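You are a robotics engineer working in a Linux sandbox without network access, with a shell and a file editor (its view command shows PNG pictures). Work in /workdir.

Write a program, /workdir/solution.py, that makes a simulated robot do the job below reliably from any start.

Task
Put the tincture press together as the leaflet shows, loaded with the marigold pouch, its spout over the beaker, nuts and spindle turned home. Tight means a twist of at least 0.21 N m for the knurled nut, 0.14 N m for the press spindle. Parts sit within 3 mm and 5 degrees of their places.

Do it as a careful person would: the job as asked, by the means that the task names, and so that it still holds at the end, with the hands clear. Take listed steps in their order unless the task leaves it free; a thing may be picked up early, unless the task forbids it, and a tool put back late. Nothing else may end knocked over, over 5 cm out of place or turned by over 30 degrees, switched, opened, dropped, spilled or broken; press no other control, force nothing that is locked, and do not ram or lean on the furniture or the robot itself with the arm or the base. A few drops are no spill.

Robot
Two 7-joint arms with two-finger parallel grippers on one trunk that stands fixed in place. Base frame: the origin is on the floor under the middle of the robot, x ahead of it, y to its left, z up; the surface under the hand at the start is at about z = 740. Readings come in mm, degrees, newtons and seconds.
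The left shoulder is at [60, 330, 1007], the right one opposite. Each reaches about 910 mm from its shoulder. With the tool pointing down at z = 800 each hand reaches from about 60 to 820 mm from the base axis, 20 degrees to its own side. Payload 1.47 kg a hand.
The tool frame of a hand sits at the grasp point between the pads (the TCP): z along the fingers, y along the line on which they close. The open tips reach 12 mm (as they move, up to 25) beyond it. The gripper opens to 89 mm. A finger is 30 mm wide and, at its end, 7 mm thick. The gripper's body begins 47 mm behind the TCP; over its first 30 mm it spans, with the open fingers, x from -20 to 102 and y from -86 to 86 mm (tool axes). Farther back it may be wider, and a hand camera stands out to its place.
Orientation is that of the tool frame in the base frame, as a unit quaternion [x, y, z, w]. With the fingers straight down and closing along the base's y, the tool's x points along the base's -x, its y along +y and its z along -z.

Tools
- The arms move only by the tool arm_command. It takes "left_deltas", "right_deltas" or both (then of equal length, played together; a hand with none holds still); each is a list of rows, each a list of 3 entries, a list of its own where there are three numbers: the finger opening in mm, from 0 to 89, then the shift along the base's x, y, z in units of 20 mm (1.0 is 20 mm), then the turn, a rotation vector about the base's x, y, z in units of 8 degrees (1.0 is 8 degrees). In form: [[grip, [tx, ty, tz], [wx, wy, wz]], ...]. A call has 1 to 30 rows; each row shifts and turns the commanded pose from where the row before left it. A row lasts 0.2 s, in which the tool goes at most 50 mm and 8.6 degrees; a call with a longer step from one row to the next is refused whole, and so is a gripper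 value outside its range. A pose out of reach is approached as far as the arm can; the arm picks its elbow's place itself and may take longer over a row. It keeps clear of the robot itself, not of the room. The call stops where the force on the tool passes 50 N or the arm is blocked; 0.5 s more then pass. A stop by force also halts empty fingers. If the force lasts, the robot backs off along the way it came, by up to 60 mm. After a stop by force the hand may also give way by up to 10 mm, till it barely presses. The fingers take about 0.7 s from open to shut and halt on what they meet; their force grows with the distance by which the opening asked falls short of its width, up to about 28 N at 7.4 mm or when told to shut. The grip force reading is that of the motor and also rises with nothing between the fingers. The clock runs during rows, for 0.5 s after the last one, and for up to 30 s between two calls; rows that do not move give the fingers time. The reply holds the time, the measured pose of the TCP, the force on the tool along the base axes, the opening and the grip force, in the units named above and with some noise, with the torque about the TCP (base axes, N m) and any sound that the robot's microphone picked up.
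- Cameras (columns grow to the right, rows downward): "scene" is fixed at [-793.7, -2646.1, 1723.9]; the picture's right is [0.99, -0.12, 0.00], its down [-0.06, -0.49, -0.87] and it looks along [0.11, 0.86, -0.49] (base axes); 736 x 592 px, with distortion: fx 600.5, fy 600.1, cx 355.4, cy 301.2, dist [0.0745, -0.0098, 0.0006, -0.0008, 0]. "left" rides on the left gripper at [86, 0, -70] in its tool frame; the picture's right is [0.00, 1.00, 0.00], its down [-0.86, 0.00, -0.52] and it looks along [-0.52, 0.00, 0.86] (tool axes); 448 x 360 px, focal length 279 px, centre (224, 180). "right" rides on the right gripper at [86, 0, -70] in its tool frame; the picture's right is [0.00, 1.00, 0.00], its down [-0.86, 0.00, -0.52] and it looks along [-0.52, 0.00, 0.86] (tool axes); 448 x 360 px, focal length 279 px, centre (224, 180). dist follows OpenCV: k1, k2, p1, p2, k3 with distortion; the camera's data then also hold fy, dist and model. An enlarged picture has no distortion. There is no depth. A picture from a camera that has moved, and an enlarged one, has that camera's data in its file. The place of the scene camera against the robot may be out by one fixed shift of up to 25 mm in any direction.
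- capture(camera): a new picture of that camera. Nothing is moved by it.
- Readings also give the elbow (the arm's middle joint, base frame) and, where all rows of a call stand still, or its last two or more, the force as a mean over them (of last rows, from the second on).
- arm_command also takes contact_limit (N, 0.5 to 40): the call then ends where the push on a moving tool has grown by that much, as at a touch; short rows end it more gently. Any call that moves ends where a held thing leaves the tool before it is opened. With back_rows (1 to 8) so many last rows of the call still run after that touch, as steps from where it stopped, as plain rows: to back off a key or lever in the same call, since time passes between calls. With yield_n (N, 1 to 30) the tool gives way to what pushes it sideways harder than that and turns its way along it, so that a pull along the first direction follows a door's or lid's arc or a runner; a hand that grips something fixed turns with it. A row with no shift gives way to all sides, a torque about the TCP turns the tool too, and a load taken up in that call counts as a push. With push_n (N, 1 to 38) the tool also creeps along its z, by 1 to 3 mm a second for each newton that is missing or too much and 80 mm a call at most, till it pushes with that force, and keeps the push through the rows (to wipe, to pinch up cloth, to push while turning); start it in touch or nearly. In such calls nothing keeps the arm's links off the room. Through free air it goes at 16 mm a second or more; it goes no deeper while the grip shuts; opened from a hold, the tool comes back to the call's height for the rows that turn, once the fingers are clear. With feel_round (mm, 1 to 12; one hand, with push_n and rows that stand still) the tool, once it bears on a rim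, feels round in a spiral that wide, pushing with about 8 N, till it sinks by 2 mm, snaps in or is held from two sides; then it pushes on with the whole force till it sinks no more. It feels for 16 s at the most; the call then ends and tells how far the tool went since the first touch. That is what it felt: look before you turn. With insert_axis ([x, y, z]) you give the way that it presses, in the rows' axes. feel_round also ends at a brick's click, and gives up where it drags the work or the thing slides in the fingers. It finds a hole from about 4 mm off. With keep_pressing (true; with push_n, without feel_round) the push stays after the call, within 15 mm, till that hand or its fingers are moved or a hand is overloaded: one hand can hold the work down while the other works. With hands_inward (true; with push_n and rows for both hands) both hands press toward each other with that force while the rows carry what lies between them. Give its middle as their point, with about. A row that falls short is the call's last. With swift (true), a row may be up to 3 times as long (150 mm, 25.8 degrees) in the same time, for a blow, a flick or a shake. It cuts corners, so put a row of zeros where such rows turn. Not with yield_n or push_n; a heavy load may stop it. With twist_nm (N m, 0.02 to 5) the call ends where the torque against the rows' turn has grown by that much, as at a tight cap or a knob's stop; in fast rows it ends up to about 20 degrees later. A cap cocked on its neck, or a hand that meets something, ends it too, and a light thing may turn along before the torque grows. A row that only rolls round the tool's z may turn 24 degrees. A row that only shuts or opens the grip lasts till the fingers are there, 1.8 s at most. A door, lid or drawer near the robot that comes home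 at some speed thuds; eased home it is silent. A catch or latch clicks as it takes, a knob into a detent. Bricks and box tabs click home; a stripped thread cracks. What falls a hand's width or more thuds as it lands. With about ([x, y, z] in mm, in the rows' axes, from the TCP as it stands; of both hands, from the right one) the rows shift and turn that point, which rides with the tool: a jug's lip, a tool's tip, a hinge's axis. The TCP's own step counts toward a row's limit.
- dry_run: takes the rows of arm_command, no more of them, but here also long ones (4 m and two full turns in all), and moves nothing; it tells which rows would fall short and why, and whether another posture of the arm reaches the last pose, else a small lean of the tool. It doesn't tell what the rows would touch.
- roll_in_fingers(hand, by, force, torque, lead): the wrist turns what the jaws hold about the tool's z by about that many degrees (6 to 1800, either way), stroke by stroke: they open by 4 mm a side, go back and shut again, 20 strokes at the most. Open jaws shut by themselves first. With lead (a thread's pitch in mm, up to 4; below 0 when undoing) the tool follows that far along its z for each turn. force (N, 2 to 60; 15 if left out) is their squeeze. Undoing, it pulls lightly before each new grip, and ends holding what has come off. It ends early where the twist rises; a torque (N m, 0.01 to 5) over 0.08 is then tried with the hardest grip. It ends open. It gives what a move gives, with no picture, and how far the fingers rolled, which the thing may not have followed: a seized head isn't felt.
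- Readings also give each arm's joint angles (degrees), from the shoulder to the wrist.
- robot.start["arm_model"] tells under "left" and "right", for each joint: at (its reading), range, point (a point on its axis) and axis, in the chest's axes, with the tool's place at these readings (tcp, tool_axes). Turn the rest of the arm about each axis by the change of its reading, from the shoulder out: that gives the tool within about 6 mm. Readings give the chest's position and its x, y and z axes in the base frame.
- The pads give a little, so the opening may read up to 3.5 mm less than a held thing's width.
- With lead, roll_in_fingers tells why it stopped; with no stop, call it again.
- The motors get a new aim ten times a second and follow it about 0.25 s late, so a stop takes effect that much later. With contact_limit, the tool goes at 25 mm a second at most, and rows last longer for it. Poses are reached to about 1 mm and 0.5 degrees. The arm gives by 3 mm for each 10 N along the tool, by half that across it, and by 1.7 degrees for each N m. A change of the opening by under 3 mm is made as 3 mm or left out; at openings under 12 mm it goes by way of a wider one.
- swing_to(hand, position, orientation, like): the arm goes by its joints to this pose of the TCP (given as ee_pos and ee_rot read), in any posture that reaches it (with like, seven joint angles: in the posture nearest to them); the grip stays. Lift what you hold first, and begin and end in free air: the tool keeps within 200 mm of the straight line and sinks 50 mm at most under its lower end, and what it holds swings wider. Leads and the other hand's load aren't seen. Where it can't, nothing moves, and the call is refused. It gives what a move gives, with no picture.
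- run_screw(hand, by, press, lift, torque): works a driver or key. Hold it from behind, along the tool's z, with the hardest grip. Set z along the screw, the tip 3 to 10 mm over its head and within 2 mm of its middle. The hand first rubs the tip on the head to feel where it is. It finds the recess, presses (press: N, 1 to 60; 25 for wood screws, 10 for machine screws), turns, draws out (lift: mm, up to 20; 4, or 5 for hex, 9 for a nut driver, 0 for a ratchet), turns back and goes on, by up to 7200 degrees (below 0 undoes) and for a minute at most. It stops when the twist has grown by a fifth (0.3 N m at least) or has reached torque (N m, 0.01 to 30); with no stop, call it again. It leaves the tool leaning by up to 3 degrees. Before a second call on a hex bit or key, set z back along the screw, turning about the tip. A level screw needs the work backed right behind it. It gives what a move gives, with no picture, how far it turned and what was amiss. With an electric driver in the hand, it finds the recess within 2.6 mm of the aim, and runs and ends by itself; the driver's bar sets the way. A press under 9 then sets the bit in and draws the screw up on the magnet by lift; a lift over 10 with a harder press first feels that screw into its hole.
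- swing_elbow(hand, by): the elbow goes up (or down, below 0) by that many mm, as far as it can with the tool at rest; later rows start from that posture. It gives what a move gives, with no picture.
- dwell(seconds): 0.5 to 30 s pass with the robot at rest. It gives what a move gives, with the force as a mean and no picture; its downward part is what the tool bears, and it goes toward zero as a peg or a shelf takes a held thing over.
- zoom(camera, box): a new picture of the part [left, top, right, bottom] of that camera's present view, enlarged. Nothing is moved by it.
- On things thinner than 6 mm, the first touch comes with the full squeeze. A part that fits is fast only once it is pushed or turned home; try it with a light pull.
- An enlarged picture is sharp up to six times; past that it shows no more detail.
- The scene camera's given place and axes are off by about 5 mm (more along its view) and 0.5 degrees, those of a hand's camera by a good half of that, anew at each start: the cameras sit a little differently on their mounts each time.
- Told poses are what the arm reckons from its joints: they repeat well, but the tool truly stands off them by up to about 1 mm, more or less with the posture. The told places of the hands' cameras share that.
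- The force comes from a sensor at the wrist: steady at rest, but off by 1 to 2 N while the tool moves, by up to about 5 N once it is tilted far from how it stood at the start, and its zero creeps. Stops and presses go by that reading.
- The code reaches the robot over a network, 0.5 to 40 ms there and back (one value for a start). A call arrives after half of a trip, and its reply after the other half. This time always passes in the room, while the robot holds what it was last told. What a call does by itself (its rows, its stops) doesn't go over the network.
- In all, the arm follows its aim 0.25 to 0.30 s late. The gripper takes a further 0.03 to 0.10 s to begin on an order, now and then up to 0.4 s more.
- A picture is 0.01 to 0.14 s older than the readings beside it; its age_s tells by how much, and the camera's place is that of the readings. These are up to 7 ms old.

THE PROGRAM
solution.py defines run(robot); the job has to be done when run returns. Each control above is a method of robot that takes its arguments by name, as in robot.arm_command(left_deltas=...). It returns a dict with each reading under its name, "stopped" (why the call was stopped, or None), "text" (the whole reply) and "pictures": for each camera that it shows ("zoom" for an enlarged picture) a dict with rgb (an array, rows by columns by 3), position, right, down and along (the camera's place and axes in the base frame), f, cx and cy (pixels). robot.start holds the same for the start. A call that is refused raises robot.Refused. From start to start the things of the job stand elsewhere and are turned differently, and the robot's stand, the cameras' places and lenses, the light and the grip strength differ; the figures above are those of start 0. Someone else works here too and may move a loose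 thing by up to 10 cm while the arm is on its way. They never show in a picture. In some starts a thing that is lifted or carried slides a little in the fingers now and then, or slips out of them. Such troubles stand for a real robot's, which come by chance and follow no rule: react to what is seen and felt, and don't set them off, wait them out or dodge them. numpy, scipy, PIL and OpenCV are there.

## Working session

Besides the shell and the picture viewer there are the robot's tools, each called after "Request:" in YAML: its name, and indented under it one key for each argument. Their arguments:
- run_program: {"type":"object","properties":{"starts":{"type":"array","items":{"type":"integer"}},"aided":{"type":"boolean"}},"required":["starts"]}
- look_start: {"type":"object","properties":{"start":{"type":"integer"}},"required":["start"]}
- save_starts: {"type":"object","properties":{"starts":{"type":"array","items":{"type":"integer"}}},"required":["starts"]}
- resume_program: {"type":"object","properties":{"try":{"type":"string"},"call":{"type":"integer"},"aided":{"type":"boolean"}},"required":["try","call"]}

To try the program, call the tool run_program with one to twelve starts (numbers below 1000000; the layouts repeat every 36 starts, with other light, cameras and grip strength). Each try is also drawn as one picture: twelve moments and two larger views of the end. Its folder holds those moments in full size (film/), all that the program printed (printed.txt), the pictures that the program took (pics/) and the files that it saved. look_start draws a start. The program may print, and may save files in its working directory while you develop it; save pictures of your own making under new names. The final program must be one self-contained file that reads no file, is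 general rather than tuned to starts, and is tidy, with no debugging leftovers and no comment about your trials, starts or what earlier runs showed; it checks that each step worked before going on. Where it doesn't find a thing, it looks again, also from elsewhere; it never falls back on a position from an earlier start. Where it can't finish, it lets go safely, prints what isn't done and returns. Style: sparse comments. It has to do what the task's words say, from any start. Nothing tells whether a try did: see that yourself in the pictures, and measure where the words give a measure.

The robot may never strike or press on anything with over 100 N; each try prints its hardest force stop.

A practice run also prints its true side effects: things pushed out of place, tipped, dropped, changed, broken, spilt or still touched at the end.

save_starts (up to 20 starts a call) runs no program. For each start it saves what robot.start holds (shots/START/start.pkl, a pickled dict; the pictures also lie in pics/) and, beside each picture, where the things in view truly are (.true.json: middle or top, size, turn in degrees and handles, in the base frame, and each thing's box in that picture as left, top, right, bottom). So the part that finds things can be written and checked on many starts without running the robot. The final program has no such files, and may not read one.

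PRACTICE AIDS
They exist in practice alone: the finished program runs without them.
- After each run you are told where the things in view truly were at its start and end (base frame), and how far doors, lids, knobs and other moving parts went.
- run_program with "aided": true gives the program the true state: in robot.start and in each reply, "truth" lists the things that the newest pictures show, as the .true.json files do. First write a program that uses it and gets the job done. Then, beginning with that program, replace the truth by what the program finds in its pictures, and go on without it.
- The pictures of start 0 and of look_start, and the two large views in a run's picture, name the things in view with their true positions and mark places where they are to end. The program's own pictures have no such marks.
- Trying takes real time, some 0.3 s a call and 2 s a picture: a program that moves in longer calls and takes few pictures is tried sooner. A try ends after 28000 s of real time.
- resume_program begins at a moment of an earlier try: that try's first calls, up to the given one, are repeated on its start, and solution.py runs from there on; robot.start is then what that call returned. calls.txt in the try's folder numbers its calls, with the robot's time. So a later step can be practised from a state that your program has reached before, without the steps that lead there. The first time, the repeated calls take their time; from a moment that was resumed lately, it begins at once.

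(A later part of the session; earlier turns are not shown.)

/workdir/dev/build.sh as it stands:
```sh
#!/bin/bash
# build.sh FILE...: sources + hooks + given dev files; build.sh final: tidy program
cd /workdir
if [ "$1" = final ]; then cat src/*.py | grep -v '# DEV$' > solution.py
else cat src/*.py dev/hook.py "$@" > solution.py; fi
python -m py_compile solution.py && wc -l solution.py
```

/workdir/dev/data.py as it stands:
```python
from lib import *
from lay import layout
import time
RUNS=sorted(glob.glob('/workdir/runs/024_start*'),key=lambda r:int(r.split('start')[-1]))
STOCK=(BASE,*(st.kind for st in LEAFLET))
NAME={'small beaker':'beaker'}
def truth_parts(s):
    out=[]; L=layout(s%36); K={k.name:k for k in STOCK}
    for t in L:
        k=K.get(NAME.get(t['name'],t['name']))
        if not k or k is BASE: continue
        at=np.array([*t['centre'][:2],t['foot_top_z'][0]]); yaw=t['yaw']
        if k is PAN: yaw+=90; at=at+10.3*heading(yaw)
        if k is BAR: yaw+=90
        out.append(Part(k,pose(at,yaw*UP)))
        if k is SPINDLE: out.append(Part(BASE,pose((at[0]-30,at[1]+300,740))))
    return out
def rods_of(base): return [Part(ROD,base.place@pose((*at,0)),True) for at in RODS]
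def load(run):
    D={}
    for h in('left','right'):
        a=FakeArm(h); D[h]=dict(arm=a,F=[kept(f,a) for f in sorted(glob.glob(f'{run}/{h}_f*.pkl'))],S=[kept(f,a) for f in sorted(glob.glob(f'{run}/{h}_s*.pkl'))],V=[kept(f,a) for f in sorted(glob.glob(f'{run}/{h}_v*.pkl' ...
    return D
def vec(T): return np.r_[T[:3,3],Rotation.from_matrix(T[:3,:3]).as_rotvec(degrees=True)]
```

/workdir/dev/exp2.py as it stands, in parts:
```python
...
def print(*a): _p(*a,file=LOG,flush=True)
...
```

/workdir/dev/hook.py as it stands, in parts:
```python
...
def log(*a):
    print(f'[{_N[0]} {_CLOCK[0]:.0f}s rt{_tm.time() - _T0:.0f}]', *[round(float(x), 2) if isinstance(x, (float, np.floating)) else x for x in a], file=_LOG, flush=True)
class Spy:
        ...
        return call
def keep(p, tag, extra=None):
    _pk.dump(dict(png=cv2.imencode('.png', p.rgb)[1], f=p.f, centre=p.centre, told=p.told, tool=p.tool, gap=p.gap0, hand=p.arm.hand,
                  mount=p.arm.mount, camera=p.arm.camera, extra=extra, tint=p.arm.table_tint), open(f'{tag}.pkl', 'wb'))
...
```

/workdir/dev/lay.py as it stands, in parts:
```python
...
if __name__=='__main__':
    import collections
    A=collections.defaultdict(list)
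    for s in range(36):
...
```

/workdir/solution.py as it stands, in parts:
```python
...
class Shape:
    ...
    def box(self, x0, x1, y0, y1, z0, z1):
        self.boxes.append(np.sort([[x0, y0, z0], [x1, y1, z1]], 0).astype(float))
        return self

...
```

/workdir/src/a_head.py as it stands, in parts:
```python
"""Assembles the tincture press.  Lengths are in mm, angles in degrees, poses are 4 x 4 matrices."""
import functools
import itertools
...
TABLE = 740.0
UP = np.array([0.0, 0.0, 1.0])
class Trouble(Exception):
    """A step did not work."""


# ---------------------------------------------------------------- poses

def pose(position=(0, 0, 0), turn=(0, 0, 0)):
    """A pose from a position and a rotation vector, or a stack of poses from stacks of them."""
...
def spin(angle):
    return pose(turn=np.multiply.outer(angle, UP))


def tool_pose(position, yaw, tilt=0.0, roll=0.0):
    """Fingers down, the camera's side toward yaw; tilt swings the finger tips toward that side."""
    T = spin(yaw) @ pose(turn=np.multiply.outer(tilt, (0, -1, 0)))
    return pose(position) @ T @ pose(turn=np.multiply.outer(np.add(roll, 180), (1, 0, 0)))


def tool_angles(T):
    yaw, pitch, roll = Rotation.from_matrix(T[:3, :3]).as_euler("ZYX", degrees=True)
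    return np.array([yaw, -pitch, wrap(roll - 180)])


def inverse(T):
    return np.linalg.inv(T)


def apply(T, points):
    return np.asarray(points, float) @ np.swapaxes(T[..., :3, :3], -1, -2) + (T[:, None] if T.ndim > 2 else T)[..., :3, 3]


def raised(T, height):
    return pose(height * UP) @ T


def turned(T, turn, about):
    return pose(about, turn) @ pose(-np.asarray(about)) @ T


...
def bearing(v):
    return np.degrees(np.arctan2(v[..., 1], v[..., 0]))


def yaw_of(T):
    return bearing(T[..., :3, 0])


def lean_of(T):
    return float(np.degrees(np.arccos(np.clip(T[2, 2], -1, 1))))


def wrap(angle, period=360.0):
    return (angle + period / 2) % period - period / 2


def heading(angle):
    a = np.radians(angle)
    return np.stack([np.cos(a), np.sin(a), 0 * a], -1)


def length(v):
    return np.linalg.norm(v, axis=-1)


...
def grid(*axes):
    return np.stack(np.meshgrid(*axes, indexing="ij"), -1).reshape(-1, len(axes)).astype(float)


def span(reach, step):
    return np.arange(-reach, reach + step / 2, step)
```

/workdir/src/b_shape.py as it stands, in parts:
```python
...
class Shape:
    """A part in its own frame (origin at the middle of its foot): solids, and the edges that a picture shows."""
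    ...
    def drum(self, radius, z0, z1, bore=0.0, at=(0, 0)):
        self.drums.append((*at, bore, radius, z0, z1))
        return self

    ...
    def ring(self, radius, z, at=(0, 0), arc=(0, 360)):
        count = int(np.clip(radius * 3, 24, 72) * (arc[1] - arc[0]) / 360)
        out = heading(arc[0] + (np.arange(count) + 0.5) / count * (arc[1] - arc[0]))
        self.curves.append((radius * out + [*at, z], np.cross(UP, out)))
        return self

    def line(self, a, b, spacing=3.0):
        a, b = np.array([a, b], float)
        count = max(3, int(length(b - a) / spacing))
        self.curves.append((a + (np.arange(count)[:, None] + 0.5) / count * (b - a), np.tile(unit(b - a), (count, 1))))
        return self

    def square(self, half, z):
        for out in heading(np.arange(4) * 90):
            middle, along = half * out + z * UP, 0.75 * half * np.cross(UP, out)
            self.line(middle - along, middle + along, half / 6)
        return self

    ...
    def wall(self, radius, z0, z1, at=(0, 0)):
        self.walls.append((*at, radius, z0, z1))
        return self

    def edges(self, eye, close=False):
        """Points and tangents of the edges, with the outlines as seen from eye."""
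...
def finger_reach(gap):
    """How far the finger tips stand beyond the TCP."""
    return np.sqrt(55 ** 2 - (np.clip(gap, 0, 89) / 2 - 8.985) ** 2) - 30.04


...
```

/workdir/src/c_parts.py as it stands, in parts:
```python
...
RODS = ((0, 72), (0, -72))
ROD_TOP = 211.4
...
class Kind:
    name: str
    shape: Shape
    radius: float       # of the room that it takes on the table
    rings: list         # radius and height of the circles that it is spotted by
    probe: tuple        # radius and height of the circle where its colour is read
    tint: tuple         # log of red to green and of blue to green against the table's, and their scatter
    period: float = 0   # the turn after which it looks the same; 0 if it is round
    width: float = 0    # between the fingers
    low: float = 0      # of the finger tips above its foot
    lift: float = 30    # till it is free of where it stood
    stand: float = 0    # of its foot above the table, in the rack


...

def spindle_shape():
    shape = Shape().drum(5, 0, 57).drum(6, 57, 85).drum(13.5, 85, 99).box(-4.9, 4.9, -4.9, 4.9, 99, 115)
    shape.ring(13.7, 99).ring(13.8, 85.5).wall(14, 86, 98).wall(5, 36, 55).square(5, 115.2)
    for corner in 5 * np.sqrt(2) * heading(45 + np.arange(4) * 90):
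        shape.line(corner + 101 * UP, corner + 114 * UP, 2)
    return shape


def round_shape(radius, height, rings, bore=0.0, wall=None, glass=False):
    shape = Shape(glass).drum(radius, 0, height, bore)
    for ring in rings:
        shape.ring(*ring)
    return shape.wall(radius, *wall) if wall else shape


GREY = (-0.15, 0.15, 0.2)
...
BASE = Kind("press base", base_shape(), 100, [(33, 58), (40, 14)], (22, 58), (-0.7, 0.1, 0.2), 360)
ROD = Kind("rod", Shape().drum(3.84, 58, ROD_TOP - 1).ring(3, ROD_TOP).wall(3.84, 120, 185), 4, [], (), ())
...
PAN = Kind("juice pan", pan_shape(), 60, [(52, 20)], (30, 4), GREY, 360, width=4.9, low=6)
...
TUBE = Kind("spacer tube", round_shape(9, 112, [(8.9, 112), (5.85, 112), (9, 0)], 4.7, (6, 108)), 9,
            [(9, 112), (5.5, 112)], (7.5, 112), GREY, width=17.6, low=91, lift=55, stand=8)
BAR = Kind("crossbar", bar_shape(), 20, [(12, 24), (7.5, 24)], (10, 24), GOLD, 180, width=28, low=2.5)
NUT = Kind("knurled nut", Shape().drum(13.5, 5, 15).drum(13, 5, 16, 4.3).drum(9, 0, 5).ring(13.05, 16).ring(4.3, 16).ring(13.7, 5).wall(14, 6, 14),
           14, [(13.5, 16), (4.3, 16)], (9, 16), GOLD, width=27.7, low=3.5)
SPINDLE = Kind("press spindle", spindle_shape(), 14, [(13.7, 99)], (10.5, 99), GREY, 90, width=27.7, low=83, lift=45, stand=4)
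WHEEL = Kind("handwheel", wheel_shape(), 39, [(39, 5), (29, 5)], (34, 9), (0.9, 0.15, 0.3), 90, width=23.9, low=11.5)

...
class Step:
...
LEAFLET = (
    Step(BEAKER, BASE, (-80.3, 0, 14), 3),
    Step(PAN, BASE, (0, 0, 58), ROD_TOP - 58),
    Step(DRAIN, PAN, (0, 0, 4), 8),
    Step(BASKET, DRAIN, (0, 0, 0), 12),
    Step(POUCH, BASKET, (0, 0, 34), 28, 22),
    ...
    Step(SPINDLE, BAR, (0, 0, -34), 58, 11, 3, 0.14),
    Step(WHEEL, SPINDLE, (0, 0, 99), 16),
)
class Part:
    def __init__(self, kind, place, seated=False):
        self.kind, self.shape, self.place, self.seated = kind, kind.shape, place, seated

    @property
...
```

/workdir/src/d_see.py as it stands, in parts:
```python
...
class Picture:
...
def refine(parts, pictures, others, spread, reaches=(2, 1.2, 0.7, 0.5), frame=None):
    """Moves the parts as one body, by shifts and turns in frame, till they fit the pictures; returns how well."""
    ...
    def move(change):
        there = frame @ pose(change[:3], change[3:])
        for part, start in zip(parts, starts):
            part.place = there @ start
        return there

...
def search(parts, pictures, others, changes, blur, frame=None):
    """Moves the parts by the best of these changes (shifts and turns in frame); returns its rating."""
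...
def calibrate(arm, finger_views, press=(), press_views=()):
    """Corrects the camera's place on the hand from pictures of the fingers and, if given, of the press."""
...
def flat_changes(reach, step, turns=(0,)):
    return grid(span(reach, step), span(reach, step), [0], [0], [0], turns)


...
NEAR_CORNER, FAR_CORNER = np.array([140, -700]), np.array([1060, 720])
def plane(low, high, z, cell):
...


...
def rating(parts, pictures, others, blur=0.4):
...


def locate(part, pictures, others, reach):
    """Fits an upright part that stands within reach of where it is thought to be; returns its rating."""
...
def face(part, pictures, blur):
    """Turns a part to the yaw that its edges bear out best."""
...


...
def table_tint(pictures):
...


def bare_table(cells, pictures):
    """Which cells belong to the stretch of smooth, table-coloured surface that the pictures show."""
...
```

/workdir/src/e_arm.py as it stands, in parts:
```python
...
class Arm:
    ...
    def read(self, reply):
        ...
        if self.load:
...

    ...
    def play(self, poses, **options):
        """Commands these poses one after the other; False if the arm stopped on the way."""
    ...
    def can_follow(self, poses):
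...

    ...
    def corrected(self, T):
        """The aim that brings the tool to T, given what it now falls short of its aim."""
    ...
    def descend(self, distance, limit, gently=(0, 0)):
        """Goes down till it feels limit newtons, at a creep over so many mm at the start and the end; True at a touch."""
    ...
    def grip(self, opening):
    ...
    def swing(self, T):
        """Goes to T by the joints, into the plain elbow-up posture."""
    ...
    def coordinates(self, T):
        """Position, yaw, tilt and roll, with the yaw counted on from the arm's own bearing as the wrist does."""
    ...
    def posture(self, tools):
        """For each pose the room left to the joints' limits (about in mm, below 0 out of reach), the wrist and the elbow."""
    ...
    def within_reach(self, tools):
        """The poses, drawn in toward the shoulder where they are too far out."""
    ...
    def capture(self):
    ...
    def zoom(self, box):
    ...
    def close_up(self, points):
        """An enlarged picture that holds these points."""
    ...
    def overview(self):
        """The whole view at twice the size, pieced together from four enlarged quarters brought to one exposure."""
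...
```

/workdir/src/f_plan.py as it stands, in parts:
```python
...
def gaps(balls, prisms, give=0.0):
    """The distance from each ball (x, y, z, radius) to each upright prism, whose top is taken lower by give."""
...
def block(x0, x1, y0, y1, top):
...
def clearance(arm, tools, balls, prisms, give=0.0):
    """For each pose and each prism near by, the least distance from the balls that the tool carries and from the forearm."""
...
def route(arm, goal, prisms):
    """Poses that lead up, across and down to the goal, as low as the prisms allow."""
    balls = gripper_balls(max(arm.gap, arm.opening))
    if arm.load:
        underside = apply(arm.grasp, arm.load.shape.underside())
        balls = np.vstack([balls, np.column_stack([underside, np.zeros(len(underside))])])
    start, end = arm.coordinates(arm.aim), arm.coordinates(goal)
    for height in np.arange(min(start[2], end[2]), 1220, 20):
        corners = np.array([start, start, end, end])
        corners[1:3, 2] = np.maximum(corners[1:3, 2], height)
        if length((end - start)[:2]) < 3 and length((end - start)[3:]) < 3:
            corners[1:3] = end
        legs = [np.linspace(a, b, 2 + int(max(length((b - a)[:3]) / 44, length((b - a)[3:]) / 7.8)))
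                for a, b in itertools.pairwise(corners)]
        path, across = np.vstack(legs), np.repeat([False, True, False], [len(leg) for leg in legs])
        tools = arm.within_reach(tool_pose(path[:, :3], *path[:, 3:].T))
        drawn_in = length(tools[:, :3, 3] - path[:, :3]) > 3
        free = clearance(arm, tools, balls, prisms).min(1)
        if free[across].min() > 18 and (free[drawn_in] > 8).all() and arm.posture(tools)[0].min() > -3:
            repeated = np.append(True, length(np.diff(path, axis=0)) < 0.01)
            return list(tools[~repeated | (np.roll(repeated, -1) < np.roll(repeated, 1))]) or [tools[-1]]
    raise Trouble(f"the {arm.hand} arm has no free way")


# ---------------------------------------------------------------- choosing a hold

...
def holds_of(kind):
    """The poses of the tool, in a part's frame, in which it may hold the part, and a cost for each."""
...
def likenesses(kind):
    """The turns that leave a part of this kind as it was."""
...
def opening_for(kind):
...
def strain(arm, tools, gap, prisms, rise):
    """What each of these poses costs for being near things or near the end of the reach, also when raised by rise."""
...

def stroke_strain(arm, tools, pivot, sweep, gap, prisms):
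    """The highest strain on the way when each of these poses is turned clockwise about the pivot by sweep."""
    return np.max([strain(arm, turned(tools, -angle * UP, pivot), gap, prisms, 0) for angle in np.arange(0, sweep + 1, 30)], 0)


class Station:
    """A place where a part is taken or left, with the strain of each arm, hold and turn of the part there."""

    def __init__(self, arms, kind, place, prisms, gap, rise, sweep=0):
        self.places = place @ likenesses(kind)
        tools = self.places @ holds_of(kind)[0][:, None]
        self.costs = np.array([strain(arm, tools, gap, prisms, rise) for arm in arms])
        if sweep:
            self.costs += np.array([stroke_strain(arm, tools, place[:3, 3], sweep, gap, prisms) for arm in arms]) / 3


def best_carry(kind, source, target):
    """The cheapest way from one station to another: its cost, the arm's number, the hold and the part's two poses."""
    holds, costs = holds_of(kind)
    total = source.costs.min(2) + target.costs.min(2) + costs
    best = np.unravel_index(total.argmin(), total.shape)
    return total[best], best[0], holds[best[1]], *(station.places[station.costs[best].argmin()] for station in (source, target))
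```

View /tmp/a.png

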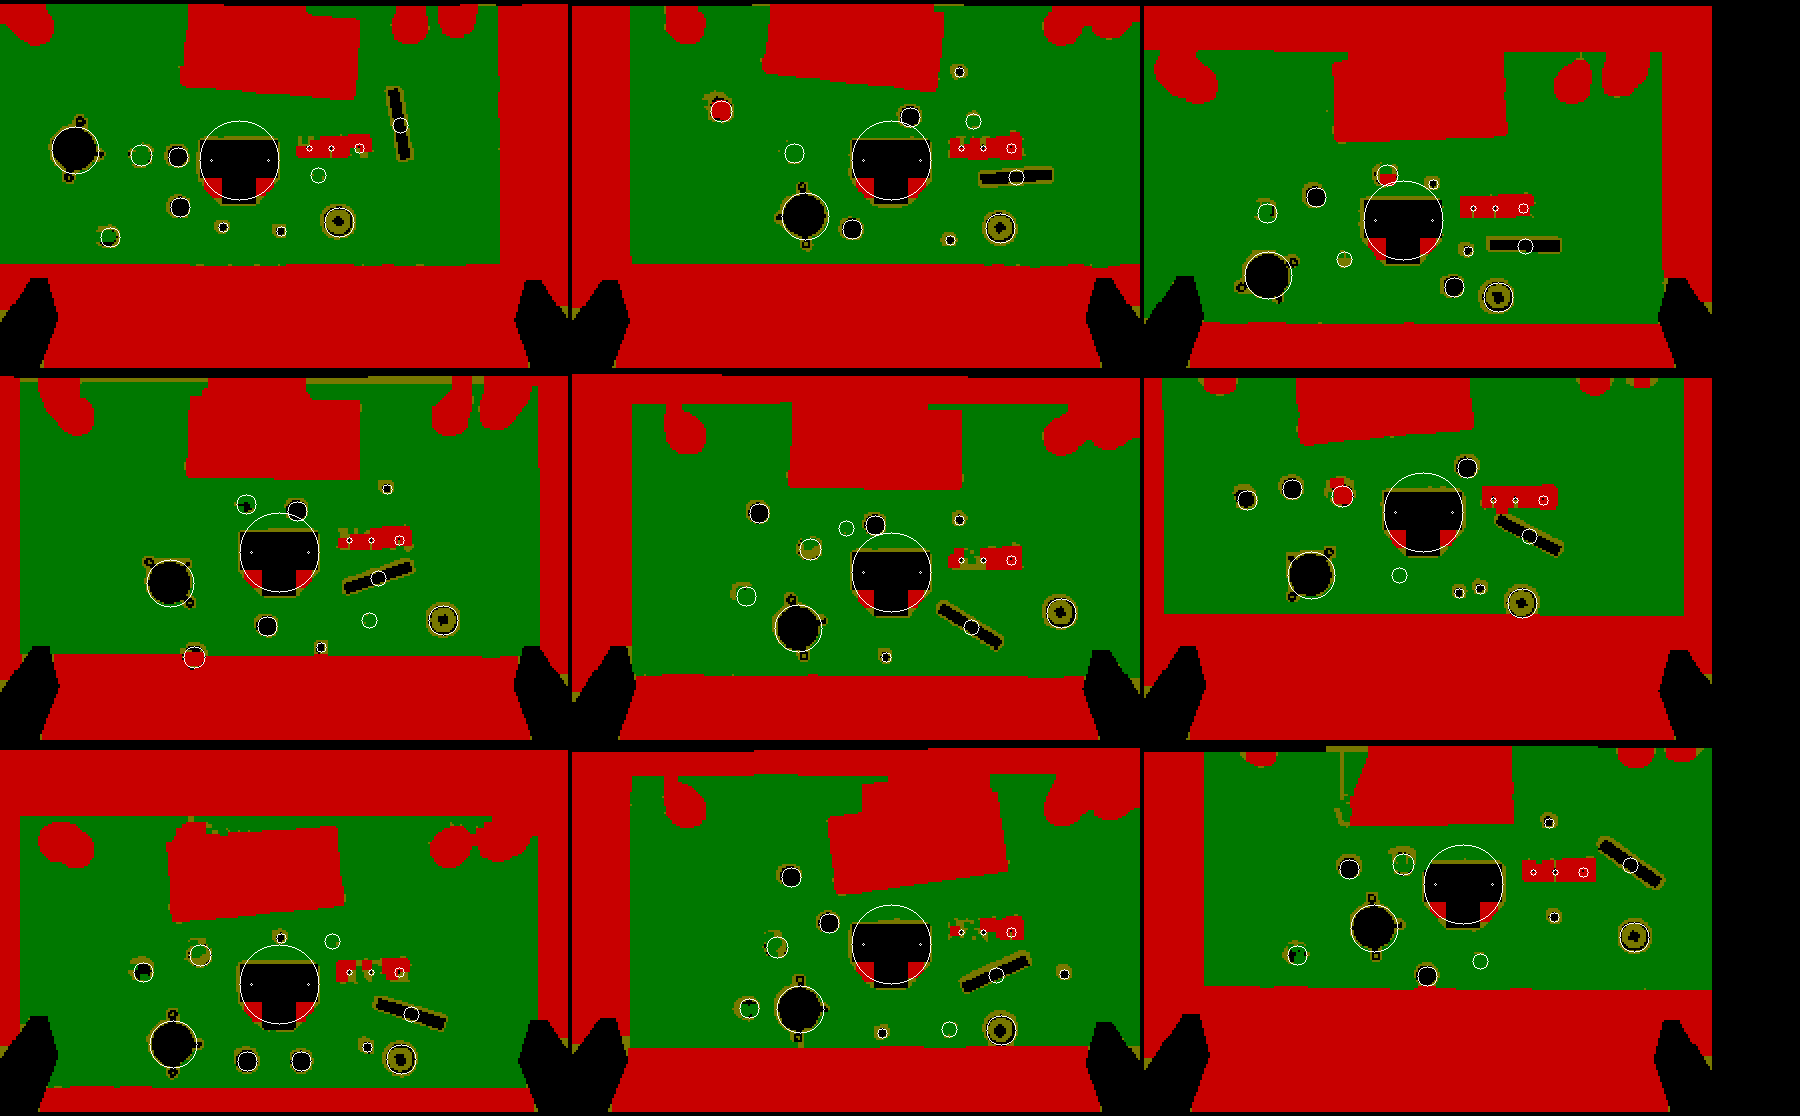

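```bash
cd /workdir && python - <<'EOF'
import re
p='src/c_parts.py'; s=open(p).read()
s=s.replace('''    lift: float = 30    # till it is free of where it stood
    stand: float = 0    # of its foot above the table, in the rack
''','''    lift: float = 45    # till it is free of where it stood
    stand: float = 0    # of its foot above the table, in the rack
    rack: Shape = None  # the piece of the rack that it stands in
''')
s=s.replace("width=17.6, low=91, lift=55, stand=8)","width=17.6, low=91, lift=55,\n            stand=8, rack=Shape().box(-22, 22, -35, 35, -8, 0).drum(4, 0, 55))")
s=s.replace("width=27.7, low=83, lift=45, stand=4)","width=27.7, low=83,\n               stand=4, rack=Shape().box(-25, 25, -25, 25, -4, 32))")
s=s.replace('''    def __init__(self, kind, place, seated=False):
        self.kind, self.shape, self.place, self.seated = kind, kind.shape, place, seated
''','''    def __init__(self, kind, place):
        self.kind, self.shape, self.place = kind, kind.shape, place
''')
s=s.rstrip('\n')+'''

    def outline(self, margin):
        """Points round the part, so far out."""
        points = self.shape.edges(np.array([500.0, 0.0, 500.0]))[0]
        return apply(self.place, (points[::3, None] + margin * heading(np.arange(0, 360, 90))).reshape(-1, 3))


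'''
open(p,'w').write(s)

p='src/f_plan.py'; s=open(p).read()
old=s[s.index("    start, end = arm.coordinates(arm.aim)"):s.index("# ---------------------------------------------------------------- choosing a hold")]
new='''    start, end = arm.coordinates(arm.aim), arm.coordinates(goal)
    for height in np.arange(min(start[2], end[2]), 1220, 20):
        corners = np.array([start, start, end, end])
        corners[1:3, 2] = np.maximum(corners[1:3, 2], height)
        legs = [np.linspace(a, b, 1 + int(np.ceil(max(length((b - a)[:3]) / 44, length((b - a)[3:]) / 7.8))))
                for a, b in itertools.pairwise(corners)]
        path, across = np.vstack(legs), np.repeat([False, True, False], [len(leg) for leg in legs])
        tools = arm.within_reach(tool_pose(path[:, :3], *path[:, 3:].T))
        drawn_in = length(tools[:, :3, 3] - path[:, :3]) > 3
        free = clearance(arm, tools, balls, prisms).min(1)
        aloft = apply(tools[across], balls[:, :3])[..., 2].min() > TABLE + 80
        if aloft and free[across].min() > 18 and (free[drawn_in] > 8).all() and arm.posture(tools)[0].min() > -3:
            return list(tools[np.append(length(np.diff(path, axis=0)) > 0.01, True)])
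    raise Trouble(f"the {arm.hand} arm has no free way")


'''
s=s.replace(old,new)
old=s[s.index("def stroke_strain"):s.index("def best_carry")]
new='''class Station:
    """A place where a part is taken or left, with the strain of each arm, hold and turn of the part there."""

    def __init__(self, arms, kind, place, prisms, gap, rise):
        self.places = place @ likenesses(kind)
        tools = self.places @ holds_of(kind)[0][:, None]
        self.costs = np.array([strain(arm, tools, gap, prisms, rise) for arm in arms])


'''
s=s.replace(old,new)
s=s[:s.index("def best_carry")]+'''Carry = collections.namedtuple("Carry", "cost arm hold source target")


def best_carry(arms, kind, source, target):
    """The cheapest way to bring a part from one station to another."""
    holds, costs = holds_of(kind)
    total = source.costs.min(2) + target.costs.min(2) + costs
    best = np.unravel_index(total.argmin(), total.shape)
    return Carry(total[best], arms[best[0]], holds[best[1]], *(end.places[end.costs[best].argmin()] for end in (source, target)))


def best_stroke(arms, part, prisms):
    """The arm, the starting pose and the clockwise sweep with which a threaded part is turned best."""
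    holds, costs = holds_of(part.kind)
    tools = pose(part.at) @ spin(np.arange(360, 0, -10)) @ holds[:, None]
    first = worst = np.array([strain(arm, tools, part.kind.width + 10, prisms, 35) for arm in arms]) + costs[:, None]
    totals = []
    for steps in range(1, 22):
        worst = np.maximum(worst, np.roll(first, -steps, 2))
        totals.append(worst + 400 / steps)
    steps, arm, *start = np.unravel_index(np.argmin(totals), np.shape(totals))
    if np.isinf(np.min(totals)):
        raise Trouble(f"no arm can turn the {part.kind.name}")
    return arms[arm], tools[tuple(start)], 10 * (steps + 1)


'''
open(p,'w').write(s)
p='src/a_head.py'; s=open(p).read()
s=s.replace("import functools","import collections\nimport functools")
open(p,'w').write(s)
EOF
cat > src/g_bench.py <<'EOF'
# ---------------------------------------------------------------- the bench

class Bench:
    """What is known of the things on the table, and how the arms get about among them."""

    def __init__(self, robot):
        self.robot = robot
        self.arms = [Arm(robot, hand) for hand in ("left", "right")]
        self.press, self.loose = [], []
        self.fixtures = np.array([block(-100, 110, -280, 280, 1080)])
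        self.free_table = np.zeros((0, 4))
        self.surveys = 0

    def parts(self, but=None):
        return [part for part in self.press + self.loose if part is not but]

    def prisms(self, but=None):
        return np.vstack([self.fixtures, *(part.shape.prisms(part.place) for part in self.parts(but))])

    def missing(self):
        wanted = collections.Counter(step.kind for step in LEAFLET)
        wanted.subtract(part.kind for part in self.parts() + [arm.load for arm in self.arms if arm.load])
        return list(wanted.elements())

    def travel(self, arm, goal):
        path = route(arm, goal, self.prisms())
        if not arm.can_follow(path):
            arm.move(route(arm, tool_pose((*arm.aim[:2, 3], 1130), *tool_angles(arm.aim)), self.prisms()))
            arm.swing(arm.rest)
            path = route(arm, goal, self.prisms())
            if not arm.can_follow(path):
                raise Trouble(f"the {arm.hand} arm can't get there")
        arm.move(path)

    def park(self, arm):
        if length((arm.aim - arm.rest)[:3, 3]) > 5:
            self.travel(arm, arm.rest)
        if abs(arm.joints[2]) > 25:
            arm.swing(arm.rest)

    def go(self, arm, goal, afresh=False):
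        """Brings one hand to the goal with the other out of the way; afresh, it first undoes a twisted posture."""
        for other in self.arms:
            if other is not arm or (afresh and abs(arm.joints[2]) > 25):
                self.park(other)
        self.travel(arm, goal)

    def overviews(self):
        """Pictures of the whole table, from somewhat different places each time."""
        shift = 45 * heading(120 * self.surveys) * (self.surveys > 0)
        self.surveys += 1
        pictures = []
        for arm in self.arms:
            for x, y in ((410, 130), (690, 130), (690, 390), (410, 390)):
                self.go(arm, tool_pose(shift + (x, y * arm.side, 1130), 0, 31))
                pictures.append(arm.overview())
            arm.table_tint = table_tint(pictures[-4:])
        return pictures

    def finger_views(self, arm):
        views = []
        for gap, boxes in ((15, [(114, 183, 334, 360)]), (45, [(114, 183, 334, 360)]), (89, [(0, 206, 192, 360), (256, 206, 448, 360)])):
            arm.grip(gap)
            views += [arm.zoom(box) for box in boxes]
        return views

    def press_views(self, arm):
        """Close pictures of the base and its rods from above, with the hand turned two ways."""
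        base, views = self.press[0], []
        out = bearing(base.at - arm.shoulder)
        for yaw in (out - 60, out + 60):
            self.go(arm, tool_pose(base.at + 380 * UP - 38 * heading(yaw) - 20 * heading(out), yaw, 31))
            views.append(arm.close_up(apply(base.place, grid((-120, 56), (-104, 104), [14]))))
            views += [arm.close_up(apply(rod.place, grid((-12, 12), (-12, 12), (170, 212)))) for rod in self.press[1:]]
        return views

    def get_ready(self):
        """Calibrates the hand cameras, finds the press and its parts, and maps what else is in the way."""
        fingers = {}
        for arm in self.arms:
            arm.move([raised(arm.aim, max(0, 1100 - arm.aim[2, 3]))])
            arm.swing(arm.rest)
        for arm in self.arms:
            arm.move([tool_pose((410, 390 * arm.side, 1130), 0, 31)])
            fingers[arm] = self.finger_views(arm)
            calibrate(arm, fingers[arm])
        while not self.press:
            if self.surveys == 3:
                raise Trouble("the press base was not found")
            pictures = self.overviews()
            self.press = take_stock([BASE], pictures, [])
        self.press += [Part(ROD, self.press[0].place @ pose((*at, 0))) for at in RODS]
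        for arm in self.arms[::-1]:
            views = self.press_views(arm)
            search(self.press, views, [], flat_changes(6, 1, span(3, 1)), 1.0)
            agree = calibrate(arm, fingers[arm], self.press, views)
            log("calibrated", arm.hand, agree, vec(arm.mount), self.press[0].at, yaw_of(self.press[0].place))  # DEV
        self.take_stock(pictures)
        self.map_room(pictures)

    def take_stock(self, pictures=None):
        self.loose = []
        for _ in range(3):
            self.loose += take_stock(self.missing(), pictures or self.overviews(), self.parts())
            if not self.missing():
                return
            pictures = None

    def map_room(self, pictures):
        """Adds the rack, the things behind the press and the side walls to the fixtures, and notes where the table is."""
        racks = [part.kind.rack.prisms(pose(part.at)) for part in self.loose if part.kind.rack]
        self.fixtures = np.vstack([self.fixtures, *racks])
        cells = plane(NEAR_CORNER, FAR_CORNER, TABLE, 5)
        bare = bare_table(cells, pictures)
        room = 5 * ndimage.distance_transform_edt(ndimage.binary_fill_holes(bare))
        self.free_table = np.dstack([cells, room])[::8, ::8].reshape(-1, 4)
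        strange = ~bare & (cells[..., 0] > self.press[0].at[0] + 60)
        strange[strange] = gaps(np.column_stack([cells[strange], np.zeros(strange.sum())]), self.prisms()).min(1) > 15
        strange = ndimage.binary_opening(strange, np.ones((5, 5)))
        xs = np.where(strange, cells[..., 0], FAR_CORNER[0]).min(0)
        fronts, ys = np.minimum.reduceat(xs, np.arange(0, len(xs), 6)), cells[0, ::6, 1]
        # A long straight front is the leaflet's, which leans back; anything else may rise sheer.
        runs = np.cumsum(np.abs(np.diff(fronts, prepend=0)) > 12)
        leans = np.bincount(runs)[runs] > 8
        blocks = [block(front + back, front + 300, y - 5, y + 30, TABLE + height)
                  for front, y, leaning in zip(fronts, ys, leans)
                  for back, height in (((0, 50), (25, 120), (60, 200), (100, 290)) if leaning else ((0, 150), (60, 290)))]
        for side in (1, -1):
            y = side * max(540, *(side * part.at[1] + 160 for part in self.parts()))
            blocks.append(block(300, 1200, y, y + side * 100, 1000))
        self.fixtures = np.vstack([self.fixtures, blocks])


EOF
cat > src/h_job.py <<'EOF'
# ---------------------------------------------------------------- the job

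HOVER = 65


class Job(Bench):
    def onto(self, step):
        return next(part for part in self.press if part.kind is step.onto)

    def seat(self, step):
        return self.onto(step).place @ pose(step.seat)

    def rise(self, step):
        """How far above its seat a part is brought in."""
        return max(step.depth + 25, TABLE + ROD_TOP + 20 - self.seat(step)[2, 3])

    def plan(self, step):
        """The part to take and how to carry it to its seat, or to a place from which it can be carried there."""
        kind, options = step.kind, []
        for part in [part for part in self.loose if part.kind is kind]:
            prisms = self.prisms(but=part)
            source = Station(self.arms, kind, part.place, prisms, opening_for(kind), kind.lift)
            target = Station(self.arms, kind, self.seat(step), prisms, kind.width + 9, self.rise(step))
            options.append((best_carry(self.arms, kind, source, target), part, source, target))
        if not options:
            self.take_stock()
            raise Trouble(f"no {kind.name} was found")
        carry, part, source, target = min(options, key=lambda option: option[0].cost)
        direct, cheapest = True, carry.cost
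        if cheapest > 120 and not kind.rack:
            for between in self.free_stations(part):
                first, second = best_carry(self.arms, kind, source, between), best_carry(self.arms, kind, between, target)
                if first.cost + second.cost + 40 < cheapest:
                    carry, direct, cheapest = first, False, first.cost + second.cost + 40
        log("PLAN", kind.name, "direct" if direct else "RELAY", cheapest, carry.arm.hand, tool_angles(carry.source @ carry.hold), tool_angles(carry.target @ carry.hold), carry.source[:3, 3], carry.target[:3, 3])  # DEV
        if np.isinf(cheapest):
            raise Trouble(f"no arm can bring the {kind.name} to its place")
        return part, carry, direct

    def free_stations(self, part):
        """Places on the bare table where the part could stand."""
        kind, prisms, underside = part.kind, self.prisms(but=part), part.shape.underside()
        spots = self.free_table[self.free_table[:, 3] > length(underside[:, :2]).max() + 15, :3]
        places = pose(spots[np.argsort(length(spots - (part.at + self.press[0].at) / 2 + (100, 0, 0)))])[:, None] @ spin(np.arange(0, kind.period or 1, 45))
        balls = (np.column_stack([apply(place, underside), np.zeros(len(underside))]) for place in places.reshape(-1, 4, 4))
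        free = (place for place, points in zip(places.reshape(-1, 4, 4), balls) if gaps(points, prisms).min() > 25)
        return [Station(self.arms, kind, place, prisms, opening_for(kind), kind.lift) for place in itertools.islice(free, 0, 240, 3)]

    def take(self, arm, part, hold):
        """Grips the part and lifts it; False if it stands so far off that the hold should be chosen anew."""
        kind, others, planned = part.kind, self.parts(but=part), part.place
        self.go(arm, raised(part.place @ hold, HOVER), afresh=True)
        arm.grip(opening_for(kind))
        pictures = [arm.close_up(part.outline(12))]
        if kind is SPINDLE:
            face(part, pictures, 0.6)
            part.place = part.place @ spin(-yaw_of(part.place) + yaw_of(planned) + wrap(yaw_of(part.place) - yaw_of(planned), 90))
        score = locate(part, pictures, others, 9)
        log("hover", kind.name, score, part.at - planned[:3, 3], off(self, part)); keep(pictures[0], "hover", part)  # DEV
        if score < 0.3:
            raise Lost(f"the {kind.name} is not where it was")
        if length(part.at - planned[:3, 3]) > 7:
            return False
        if kind in (SPINDLE,) or not kind.period:
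            hold = spin(yaw_of(planned) - yaw_of(part.place)) @ hold
        arm.move([arm.corrected(raised(part.place @ hold, 45))])
        if arm.descend(45, 3.5, (0, 3)):
            raise Lost(f"something is in the way at the {kind.name}")
        pictures.append(arm.close_up(part.outline(5)))
        before = part.place
        score = locate(part, pictures[1:], others, 3)
        log("low", score, part.at - before[:3, 3], off(self, part)); keep(pictures[1], "low", part)  # DEV
        if score < 0.25:
            raise Lost(f"the {kind.name} is not where it was")
        part.place = before
        refine([part], pictures, others, (1, 1, 1, 0, 0, bool(kind.period)), (1.5, 1, 0.6, 0.5))
        arm.grip(kind.width - 8)
        grasp = inverse(hold)
        grasp[::2, 3] = apply(inverse(arm.tool), part.at)[::2]
        log("grip", arm.gap, arm.force, "joint", part.at - before[:3, 3], "grasp", (grasp - inverse(hold))[:3, 3], "y", apply(inverse(arm.tool), part.at)[1] - grasp[1, 3])  # DEV
        if not arm.holds(kind):
            arm.grip(opening_for(kind))
            raise Lost(f"the fingers missed the {kind.name}")
        self.loose.remove(part)
        arm.load, arm.grasp = part, grasp
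        arm.move([raised(arm.aim, kind.lift)])
        return True

    def let_go(self, arm):
        part, arm.load = arm.load, None
        arm.grip(part.kind.width + (15 if part.kind is PAN else 9))
        return part

    def set_down(self, arm, place):
        self.go(arm, raised(place @ inverse(arm.grasp), 45))
        self.check_load(arm)
        arm.move([arm.corrected(raised(place @ inverse(arm.grasp), 20))])
        arm.descend(26, 3, (0, 12))
        part = self.let_go(arm)
        part.place = pose((*part.at[:2], TABLE), yaw_of(part.place) * UP)
        self.loose.append(part)
        arm.move([raised(arm.aim, 45)])

    def check_load(self, arm, pictures=()):
        """Measures how the load sits in the fingers."""
        part = arm.load
        pictures = [*pictures, arm.close_up(part.outline(6))]
        before = arm.grasp  # DEV
        frame = pose(apply(arm.tool, (0, 0, finger_reach(arm.gap) - 8))) @ spin(yaw_of(arm.tool))
        refine([part], pictures, [], (1, 0.3, 1, 0.4, 1, 0.7 * bool(part.kind.period)), frame=frame)
        score = rating([part], pictures, [])
        arm.grasp = inverse(arm.tool) @ part.place
        log("load", score, vec(inverse(frame) @ part.place @ inverse(arm.tool @ before) @ frame), off(self, part)); keep(pictures[-1], "load", part)  # DEV

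    def look_at_seat(self, arm, step):
        """Close pictures of where the part goes in."""
        entry = raised(self.seat(step), step.depth)
        marks, radius = (RODS, 16) if step.kind in (PAN, BAR) else ([(0, 0)], max(step.kind.radius + 6, 20))
        return [arm.close_up(apply(entry, grid((x - radius, x + radius), (y - radius, y + radius), (-20, 30)))) for x, y in marks]

    def mount(self, arm, step, turn):
        """Carries the load to the press and leaves it on its seat, turned by so much."""
        def over_seat(height):
            return raised(self.seat(step) @ spin(turn), height) @ inverse(arm.grasp)

        high = over_seat(self.rise(step))
        self.go(arm, pose(-50 * heading(yaw_of(high))) @ high)
        pictures = [arm.capture(), *self.look_at_seat(arm, step)]
        before = self.press[0].place  # DEV
        search(self.press, pictures, self.loose, flat_changes(6, 1), 0.8)
        refine(self.press, pictures, self.loose, (2, 2, 0, 0, 0, 1))
        log("look1", rating(self.press, pictures, self.loose), vec(inverse(before) @ self.press[0].place)); [keep(p, "look1", self.press) for p in pictures]  # DEV
        self.go(arm, over_seat(step.depth + 25))
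        near = self.look_at_seat(arm, step)
        self.check_load(arm, near)
        before = self.press[0].place  # DEV
        refine(self.press, pictures + near, self.loose, (1, 1, 1, 0, 0, 0.5), (1.2, 0.7, 0.5, 0.5))
        log("look2", rating(self.press, near, self.loose), vec(inverse(before) @ self.press[0].place), self.seat(step)[:3, 3]); [keep(p, "look2", self.press + [arm.load]) for p in near]  # DEV
        for height in (16, 9, 4):
            arm.move([arm.corrected(over_seat(step.depth + height))])
            log("  stage", height, vec(inverse(raised(self.seat(step) @ spin(turn), step.depth + height)) @ arm.load.place))  # DEV
        self.insert(arm, step)

    def insert(self, arm, step):
        """Lowers the load to its seat; it gives way where it rubs, and feels round where it stands on a rim."""
        def height():
            return arm.load.at[2] - self.seat(step)[2, 3]

        taps = iter([radius * heading(angle) for radius, count in ((1, 6), (2, 9)) for angle in np.arange(0, 360, 360 / count)])
        free, centre, limit = arm.force, arm.aim[:3, 3], 3.0
        for _ in range(40):
            touched = arm.descend(height() + 3, limit, (max(height() - step.depth + 4, 2), 7))
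            log("  down", touched, height(), arm.force - free, arm.torque, (arm.load.at - self.seat(step)[:3, 3])[:2])  # DEV
            if height() < min(2.5, step.depth / 2):
                return
            arm.move([raised(arm.aim, -0.8), raised(arm.aim, -0.8)])
            push = arm.force - free
            log("  stall", height(), push, arm.torque)  # DEV
            if height() > step.depth - 2 and push[2] > 2 * length(push[:2]) + 0.5:
                tap = next(taps, None)
                if tap is None:
                    break
                arm.move([raised(arm.aim, 3.5)])
                arm.move([pose((centre + tap - arm.aim[:3, 3]) * (1, 1, 0)) @ arm.aim])
            else:
                arm.move([pose(np.clip(0.25 * push, -1, 1) * (1, 1, 0) + max(0.2 * push[2], 0) * UP) @ arm.aim])
                limit = min(limit + 1, 8)
        raise Trouble(f"the {step.kind.name} did not go down to its seat")

    def leave(self, arm, step):
        """Opens, rises and checks that the part sits where it should."""
        part = self.let_go(arm)
        home = raised(self.seat(step), -step.sink * (not step.pitch))
        part.place = home @ spin(yaw_of(part.place) - yaw_of(home))
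        self.press.append(part)
        arm.move(list(arm.within_reach(np.array([raised(arm.aim, height) for height in (30, HOVER)]))))
        pictures = [arm.close_up(part.outline(8))]
        before = part.place  # DEV
        refine([part], pictures, self.parts(), (0.5, 0.5, 0.5, 0, 0, bool(part.kind.period)), (1.5, 1, 0.6, 0.5))
        log("LEFT", part.kind.name, rating([part], pictures, self.parts()), vec(inverse(before) @ part.place), off(self, part)); keep(pictures[0], "left", part)  # DEV
        return part

    def screw(self, part, step):
        """Turns the part clockwise, stroke by stroke, till it is tight."""
        kind, home = part.kind, self.seat(step)[2, 3] - step.sink
        others = self.prisms(but=part)
        arm, start, sweep = best_stroke(self.arms, Part(kind, pose((*part.at[:2], home))), others)
        hold = pose((*-part.at[:2], -home)) @ start
        pivot = part.at.copy()
        log("SCREW", arm.hand, tool_angles(start), sweep, pivot)  # DEV
        arm.opening = kind.width + 10
        self.go(arm, raised(pose(pivot) @ hold, 35), afresh=True)
        if arm.descend(35, 4):
            raise Trouble(f"the fingers can't get round the {kind.name}")
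        to_go = step.sink / step.pitch * 360
        for _ in range(60):
            free_force, free_torque = arm.force, arm.torque
            arm.grip(kind.width - 8)
            if not arm.holds(kind):
                raise Trouble(f"the fingers missed the {kind.name}")
            angle, slack, feeling = 0.0, np.zeros(3), 0
            while angle < sweep - 1:
                push = arm.force - free_force
                twist = (arm.torque - free_torque + np.cross(arm.tool[:3, 3] - pivot, push) / 1000)[2]
                log("  turn", to_go, angle, wrap(yaw_of(start) - yaw_of(arm.tool)), push, twist, pivot, arm.tool[2, 3], bool(arm.stopped))  # DEV
                if feeling and twist > 1.4 * step.tight:
                    arm.grip(kind.width + 10)
                    part.place = pose((*pivot[:2], home), yaw_of(part.place) * UP)
                    arm.move([raised(arm.aim, 35)])
                    return
                ahead, across = heading(yaw_of(arm.aim)), heading(yaw_of(arm.aim) + 90)
                if not feeling:
                    pivot += 0.08 * (push @ across) * across
                    slack += apply(spin(angle), 0.08 * (push @ ahead) * ahead)
                rate = 1.5 if feeling else 8 if to_go > 330 else 3
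                angles = np.arange(angle, min(angle + (1.5 if feeling else 72), sweep) + 0.1, rate)[1:]
                if not len(angles):
                    break
                heights = home + np.maximum(to_go - (angles - angle), 0) * step.pitch / 360
                poses = [pose((*pivot[:2], z), -a * UP) @ pose(slack) @ hold for a, z in zip(angles, heights)]
                if feeling:
                    arm.play(poses * 3)
                    feeling -= twist < 0.1
                elif not arm.play(poses, twist_nm=0.1):
                    feeling = 6
                reached = angle + wrap(yaw_of(start) - angle - yaw_of(arm.aim))
                to_go, angle = to_go - (reached - angle), reached
            arm.grip(kind.width + 10)
            z = home + max(to_go, 0) * step.pitch / 360
            arm.move([pose((*pivot[:2], z), -a * UP) @ hold for a in np.linspace(angle, 0, 2 + int(angle / 8.3))[1:]])
            if to_go < -1500:
                break
        raise Trouble(f"the {kind.name} does not get tight")

    def do(self, step):
        for _ in range(6):
            part, carry, direct = self.plan(step)
            part.place = carry.source
            if not self.take(carry.arm, part, carry.hold):
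                continue
            if not direct:
                self.set_down(carry.arm, carry.target)
                continue
            self.mount(carry.arm, step, yaw_of(carry.target) - yaw_of(self.seat(step)))
            part = self.leave(carry.arm, step)
            if step.pitch:
                self.screw(part, step)
            return
        raise Trouble(f"the {step.kind.name} could not be taken")


EOF
python - <<'EOF'
p='/workdir/src/a_head.py'; s=open(p).read()
s=s.replace('''    """A step did not work."""
''','''    """A step did not work."""


class Lost(Trouble):
    """A loose part is not where it was thought to be."""
''')
open(p,'w').write(s)
p='/workdir/dev/hook.py'; s=open(p).read()
s=s[:s.index("def keep")]+'''_K = [0]
def keep(p, tag, extra=None):
    _K[0] += 1
    if isinstance(extra, Part): extra = [extra]
    if isinstance(extra, list): extra = [(q.kind.name, q.place) for q in extra]
    _pk.dump(dict(png=cv2.imencode('.png', p.rgb)[1], f=p.f, centre=p.centre, told=p.told, tool=p.tool, gap=p.gap0, hand=p.arm.hand,
                  mount=p.arm.mount, camera=p.arm.camera, extra=extra, tint=p.arm.table_tint, load=p.load and (p.load.kind.name, p.grasp)), open(f'k{_K[0]:03d}_{_N[0]}_{tag}.pkl', 'wb'))
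_pinit = Picture.__init__
def _pi(s, data, arm): _pinit(s, data, arm); s.gap0 = arm.gap
Picture.__init__ = _pi
def vec(T): return np.r_[T[:3, 3], Rotation.from_matrix(T[:3, :3]).as_rotvec(degrees=True)]
def off(job, part):
    L = [t for t in job.robot.truth or [] if part.kind.name in t['name']]
    if not L: return ''
    t = min(L, key=lambda t: length(np.array(t['centre'][:2]) - part.at[:2]))
    at = np.array([*t['centre'][:2], t['foot_top_z'][0]]); yaw = t['yaw'] + 90 * (part.kind in (PAN, BAR))
    if part.kind is PAN: at = at + 10.3 * heading(yaw)
    return f"ERR {(part.at - at).round(1)} yaw {wrap(yaw_of(part.place) - yaw, part.kind.period) if part.kind.period else 0:.1f} tilt {t['tilt']}/{lean_of(part.place):.1f} true {at.round(1)}"
def save_state(job, tag):
    S = dict(press=[(p.kind.name, p.place) for p in job.press], loose=[(p.kind.name, p.place) for p in job.loose], fixtures=job.fixtures, free_table=job.free_table, surveys=job.surveys,
             arms=[dict(mount=a.mount, table_tint=a.table_tint, camera=a.camera, focal=a.focal, frame=a.frame, aim=a.aim, opening=a.opening, shoulder=a.shoulder, grasp=a.grasp, load=a.load and a.load.kind.name) for a in job.arms])
    _pk.dump(S, open(f'state_{tag}_{_N[0]}.pkl', 'wb'))
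KINDS = {k.name: k for k in (BASE, ROD, *(s.kind for s in LEAFLET))}
def load_state(job, f):
    S = _pk.load(open(f, 'rb'))
    job.press, job.loose = ([Part(KINDS[n], T) for n, T in S[k]] for k in ('press', 'loose'))
    job.fixtures, job.free_table, job.surveys = S['fixtures'], S['free_table'], S['surveys']
    for a, d in zip(job.arms, S['arms']):
        a.__dict__.update(d)
        if a.load: a.load = Part(KINDS[a.load], a.tool @ a.grasp)
'''
open(p,'w').write(s)
EOF
cat > dev/go.py <<'EOF'
import traceback
def run(robot):
    job = Job(Spy(robot))
    try:
        job.get_ready()
        for k, step in enumerate(LEAFLET[:STEPS]):
            save_state(job, k)
            for attempt in range(3):
                try:
                    job.do(step); break
                except Lost as e:
                    log('LOST', e)
                    for arm in job.arms:
                        if arm.aim[2, 3] < 900: arm.move([raised(arm.aim, 45)])
                    job.take_stock()
        save_state(job, STEPS)
        for arm in job.arms: job.park(arm)
    except Exception:
        log('FAIL', traceback.format_exc())
    log('done')
STEPS = 9
EOF
sed -i 's/Part(ROD,base.place@pose((\*at,0)),True)/Part(ROD,base.place@pose((*at,0)))/' dev/data.py
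dev/build.sh dev/go.py; python - <<'EOF'
import pickle
st=pickle.load(open('/workdir/shots/0/start.pkl','rb')); print(st.keys())
EOF
```

```text
1491 solution.py
dict_keys(['stopped', 'text', 'clock', 'left_ee_pos', 'left_ee_rot', 'left_contact_force', 'left_wrist_torque', 'left_finger_gap', 'left_grasp_force', 'left_joint angles', 'left_elbow', 'right_ee_pos', 'right_ee_rot', 'right_contact_force', 'right_wrist_torque', 'right_finger_gap', 'right_grasp_force', 'right_joint angles', 'right_elbow', 'chest position', 'chest axes', 'pictures', 'arm_model'])
```

```bash
cd /workdir && python - <<'EOF'
p='src/c_parts.py'; s=open(p).read()
old=s[s.index("def spindle_shape"):s.index("def round_shape")]
new='''def spindle_shape():
    shape = Shape().drum(5, 0, 57).drum(6, 57, 85).drum(13.5, 85, 99).drum(4.9, 99, 115)
    return shape.ring(13.7, 99).ring(13.8, 85.5).wall(14, 86, 98).wall(5, 36, 55)


def head_shape():
    shape = Shape().box(-4.9, 4.9, -4.9, 4.9, 0, 16).square(5, 16.2).square(5, 0)
    for corner in 5 * np.sqrt(2) * heading(45 + np.arange(4) * 90):
        shape.line(corner + 2 * UP, corner + 15 * UP, 2)
    return shape


'''
s=s.replace(old,new)
s=s.replace("(10.5, 99), GREY, 90, width=27.7","(10.5, 99), GREY, width=27.7")
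s=s.replace('WHEEL = Kind(','HEAD = Kind("square head of the spindle", head_shape(), 7, [], (), (), 90)\nWHEEL = Kind(')
s=s.replace("Step(WHEEL, SPINDLE, (0, 0, 99), 16)","Step(WHEEL, HEAD, (0, 0, 0), 16)")
open(p,'w').write(s)
p='src/h_job.py'; s=open(p).read()
a=s.index("        if kind is SPINDLE:\n            face"); b=s.index("        score = locate(part, pictures, others, 9)")
s=s[:a]+s[b:]
s=s.replace('''        if kind in (SPINDLE,) or not kind.period:
            hold = spin(yaw_of(planned) - yaw_of(part.place)) @ hold
''','')
s=s.replace("self.take_stock()","self.survey()")
s=s.replace('''    def do(self, step):
''','''    def find_head(self):
        """Measures how the square on top of the spindle is turned."""
        spindle = next(part for part in self.press if part.kind is SPINDLE)
        head, arm, pictures = Part(HEAD, raised(spindle.place, 99)), min(self.arms, key=lambda arm: arm.aim[2, 3]), []
        out = bearing(head.at - arm.shoulder)
        for yaw in (out - 70, out + 70):
            self.go(arm, tool_pose(head.at + 75 * UP - 25 * heading(yaw), yaw, 15))
            pictures.append(arm.close_up(head.outline(12)))
        refine([spindle], pictures, self.parts(), (1, 1, 1, 0, 0, 0))
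        head.place = raised(spindle.place, 99)
        face(head, pictures, 0.4)
        refine([head], pictures, self.parts(), (0.3, 0.3, 0.3, 0, 0, 3), (0.8, 0.5, 0.4))
        log("HEAD", rating([head], pictures, self.parts()), yaw_of(head.place), off(self, spindle)); [keep(p, "head", [spindle, head]) for p in pictures]  # DEV
        self.press.append(head)

    def do(self, step):
        if step.onto is HEAD:
            self.find_head()
''')
open(p,'w').write(s)
p='src/g_bench.py'; s=open(p).read()
s=s.replace("self.take_stock(pictures)","self.survey(pictures)").replace("def take_stock(self","def survey(self")
open(p,'w').write(s)
EOF
sed -i 's/job.take_stock()/job.survey()/; s/STEPS = 9/STEPS = 10/' dev/go.py
sed -i 's/KINDS = {k.name: k for k in (BASE, ROD,/KINDS = {k.name: k for k in (BASE, ROD, HEAD,/' dev/hook.py
sed -i "s/yaw {wrap(yaw_of(part.place) - yaw, part.kind.period) if part.kind.period else 0:.1f}/yaw {wrap(yaw_of(part.place) - yaw, part.kind.period) if part.kind.period else yaw:.1f}/" dev/hook.py
dev/build.sh dev/go.py; cat dev/showlog.sh
```

```text
1508 solution.py
d=$(ls -d /workdir/runs/* | tail -1); [ -n "$1" ] && d=$(ls -d /workdir/runs/$1*); echo $d
cat $d/log.txt | grep -v '^fine' | cut -c1-260 | sed 's/; the commanded.*//; s/the force on the tool changed.*/CONTACT/'
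```

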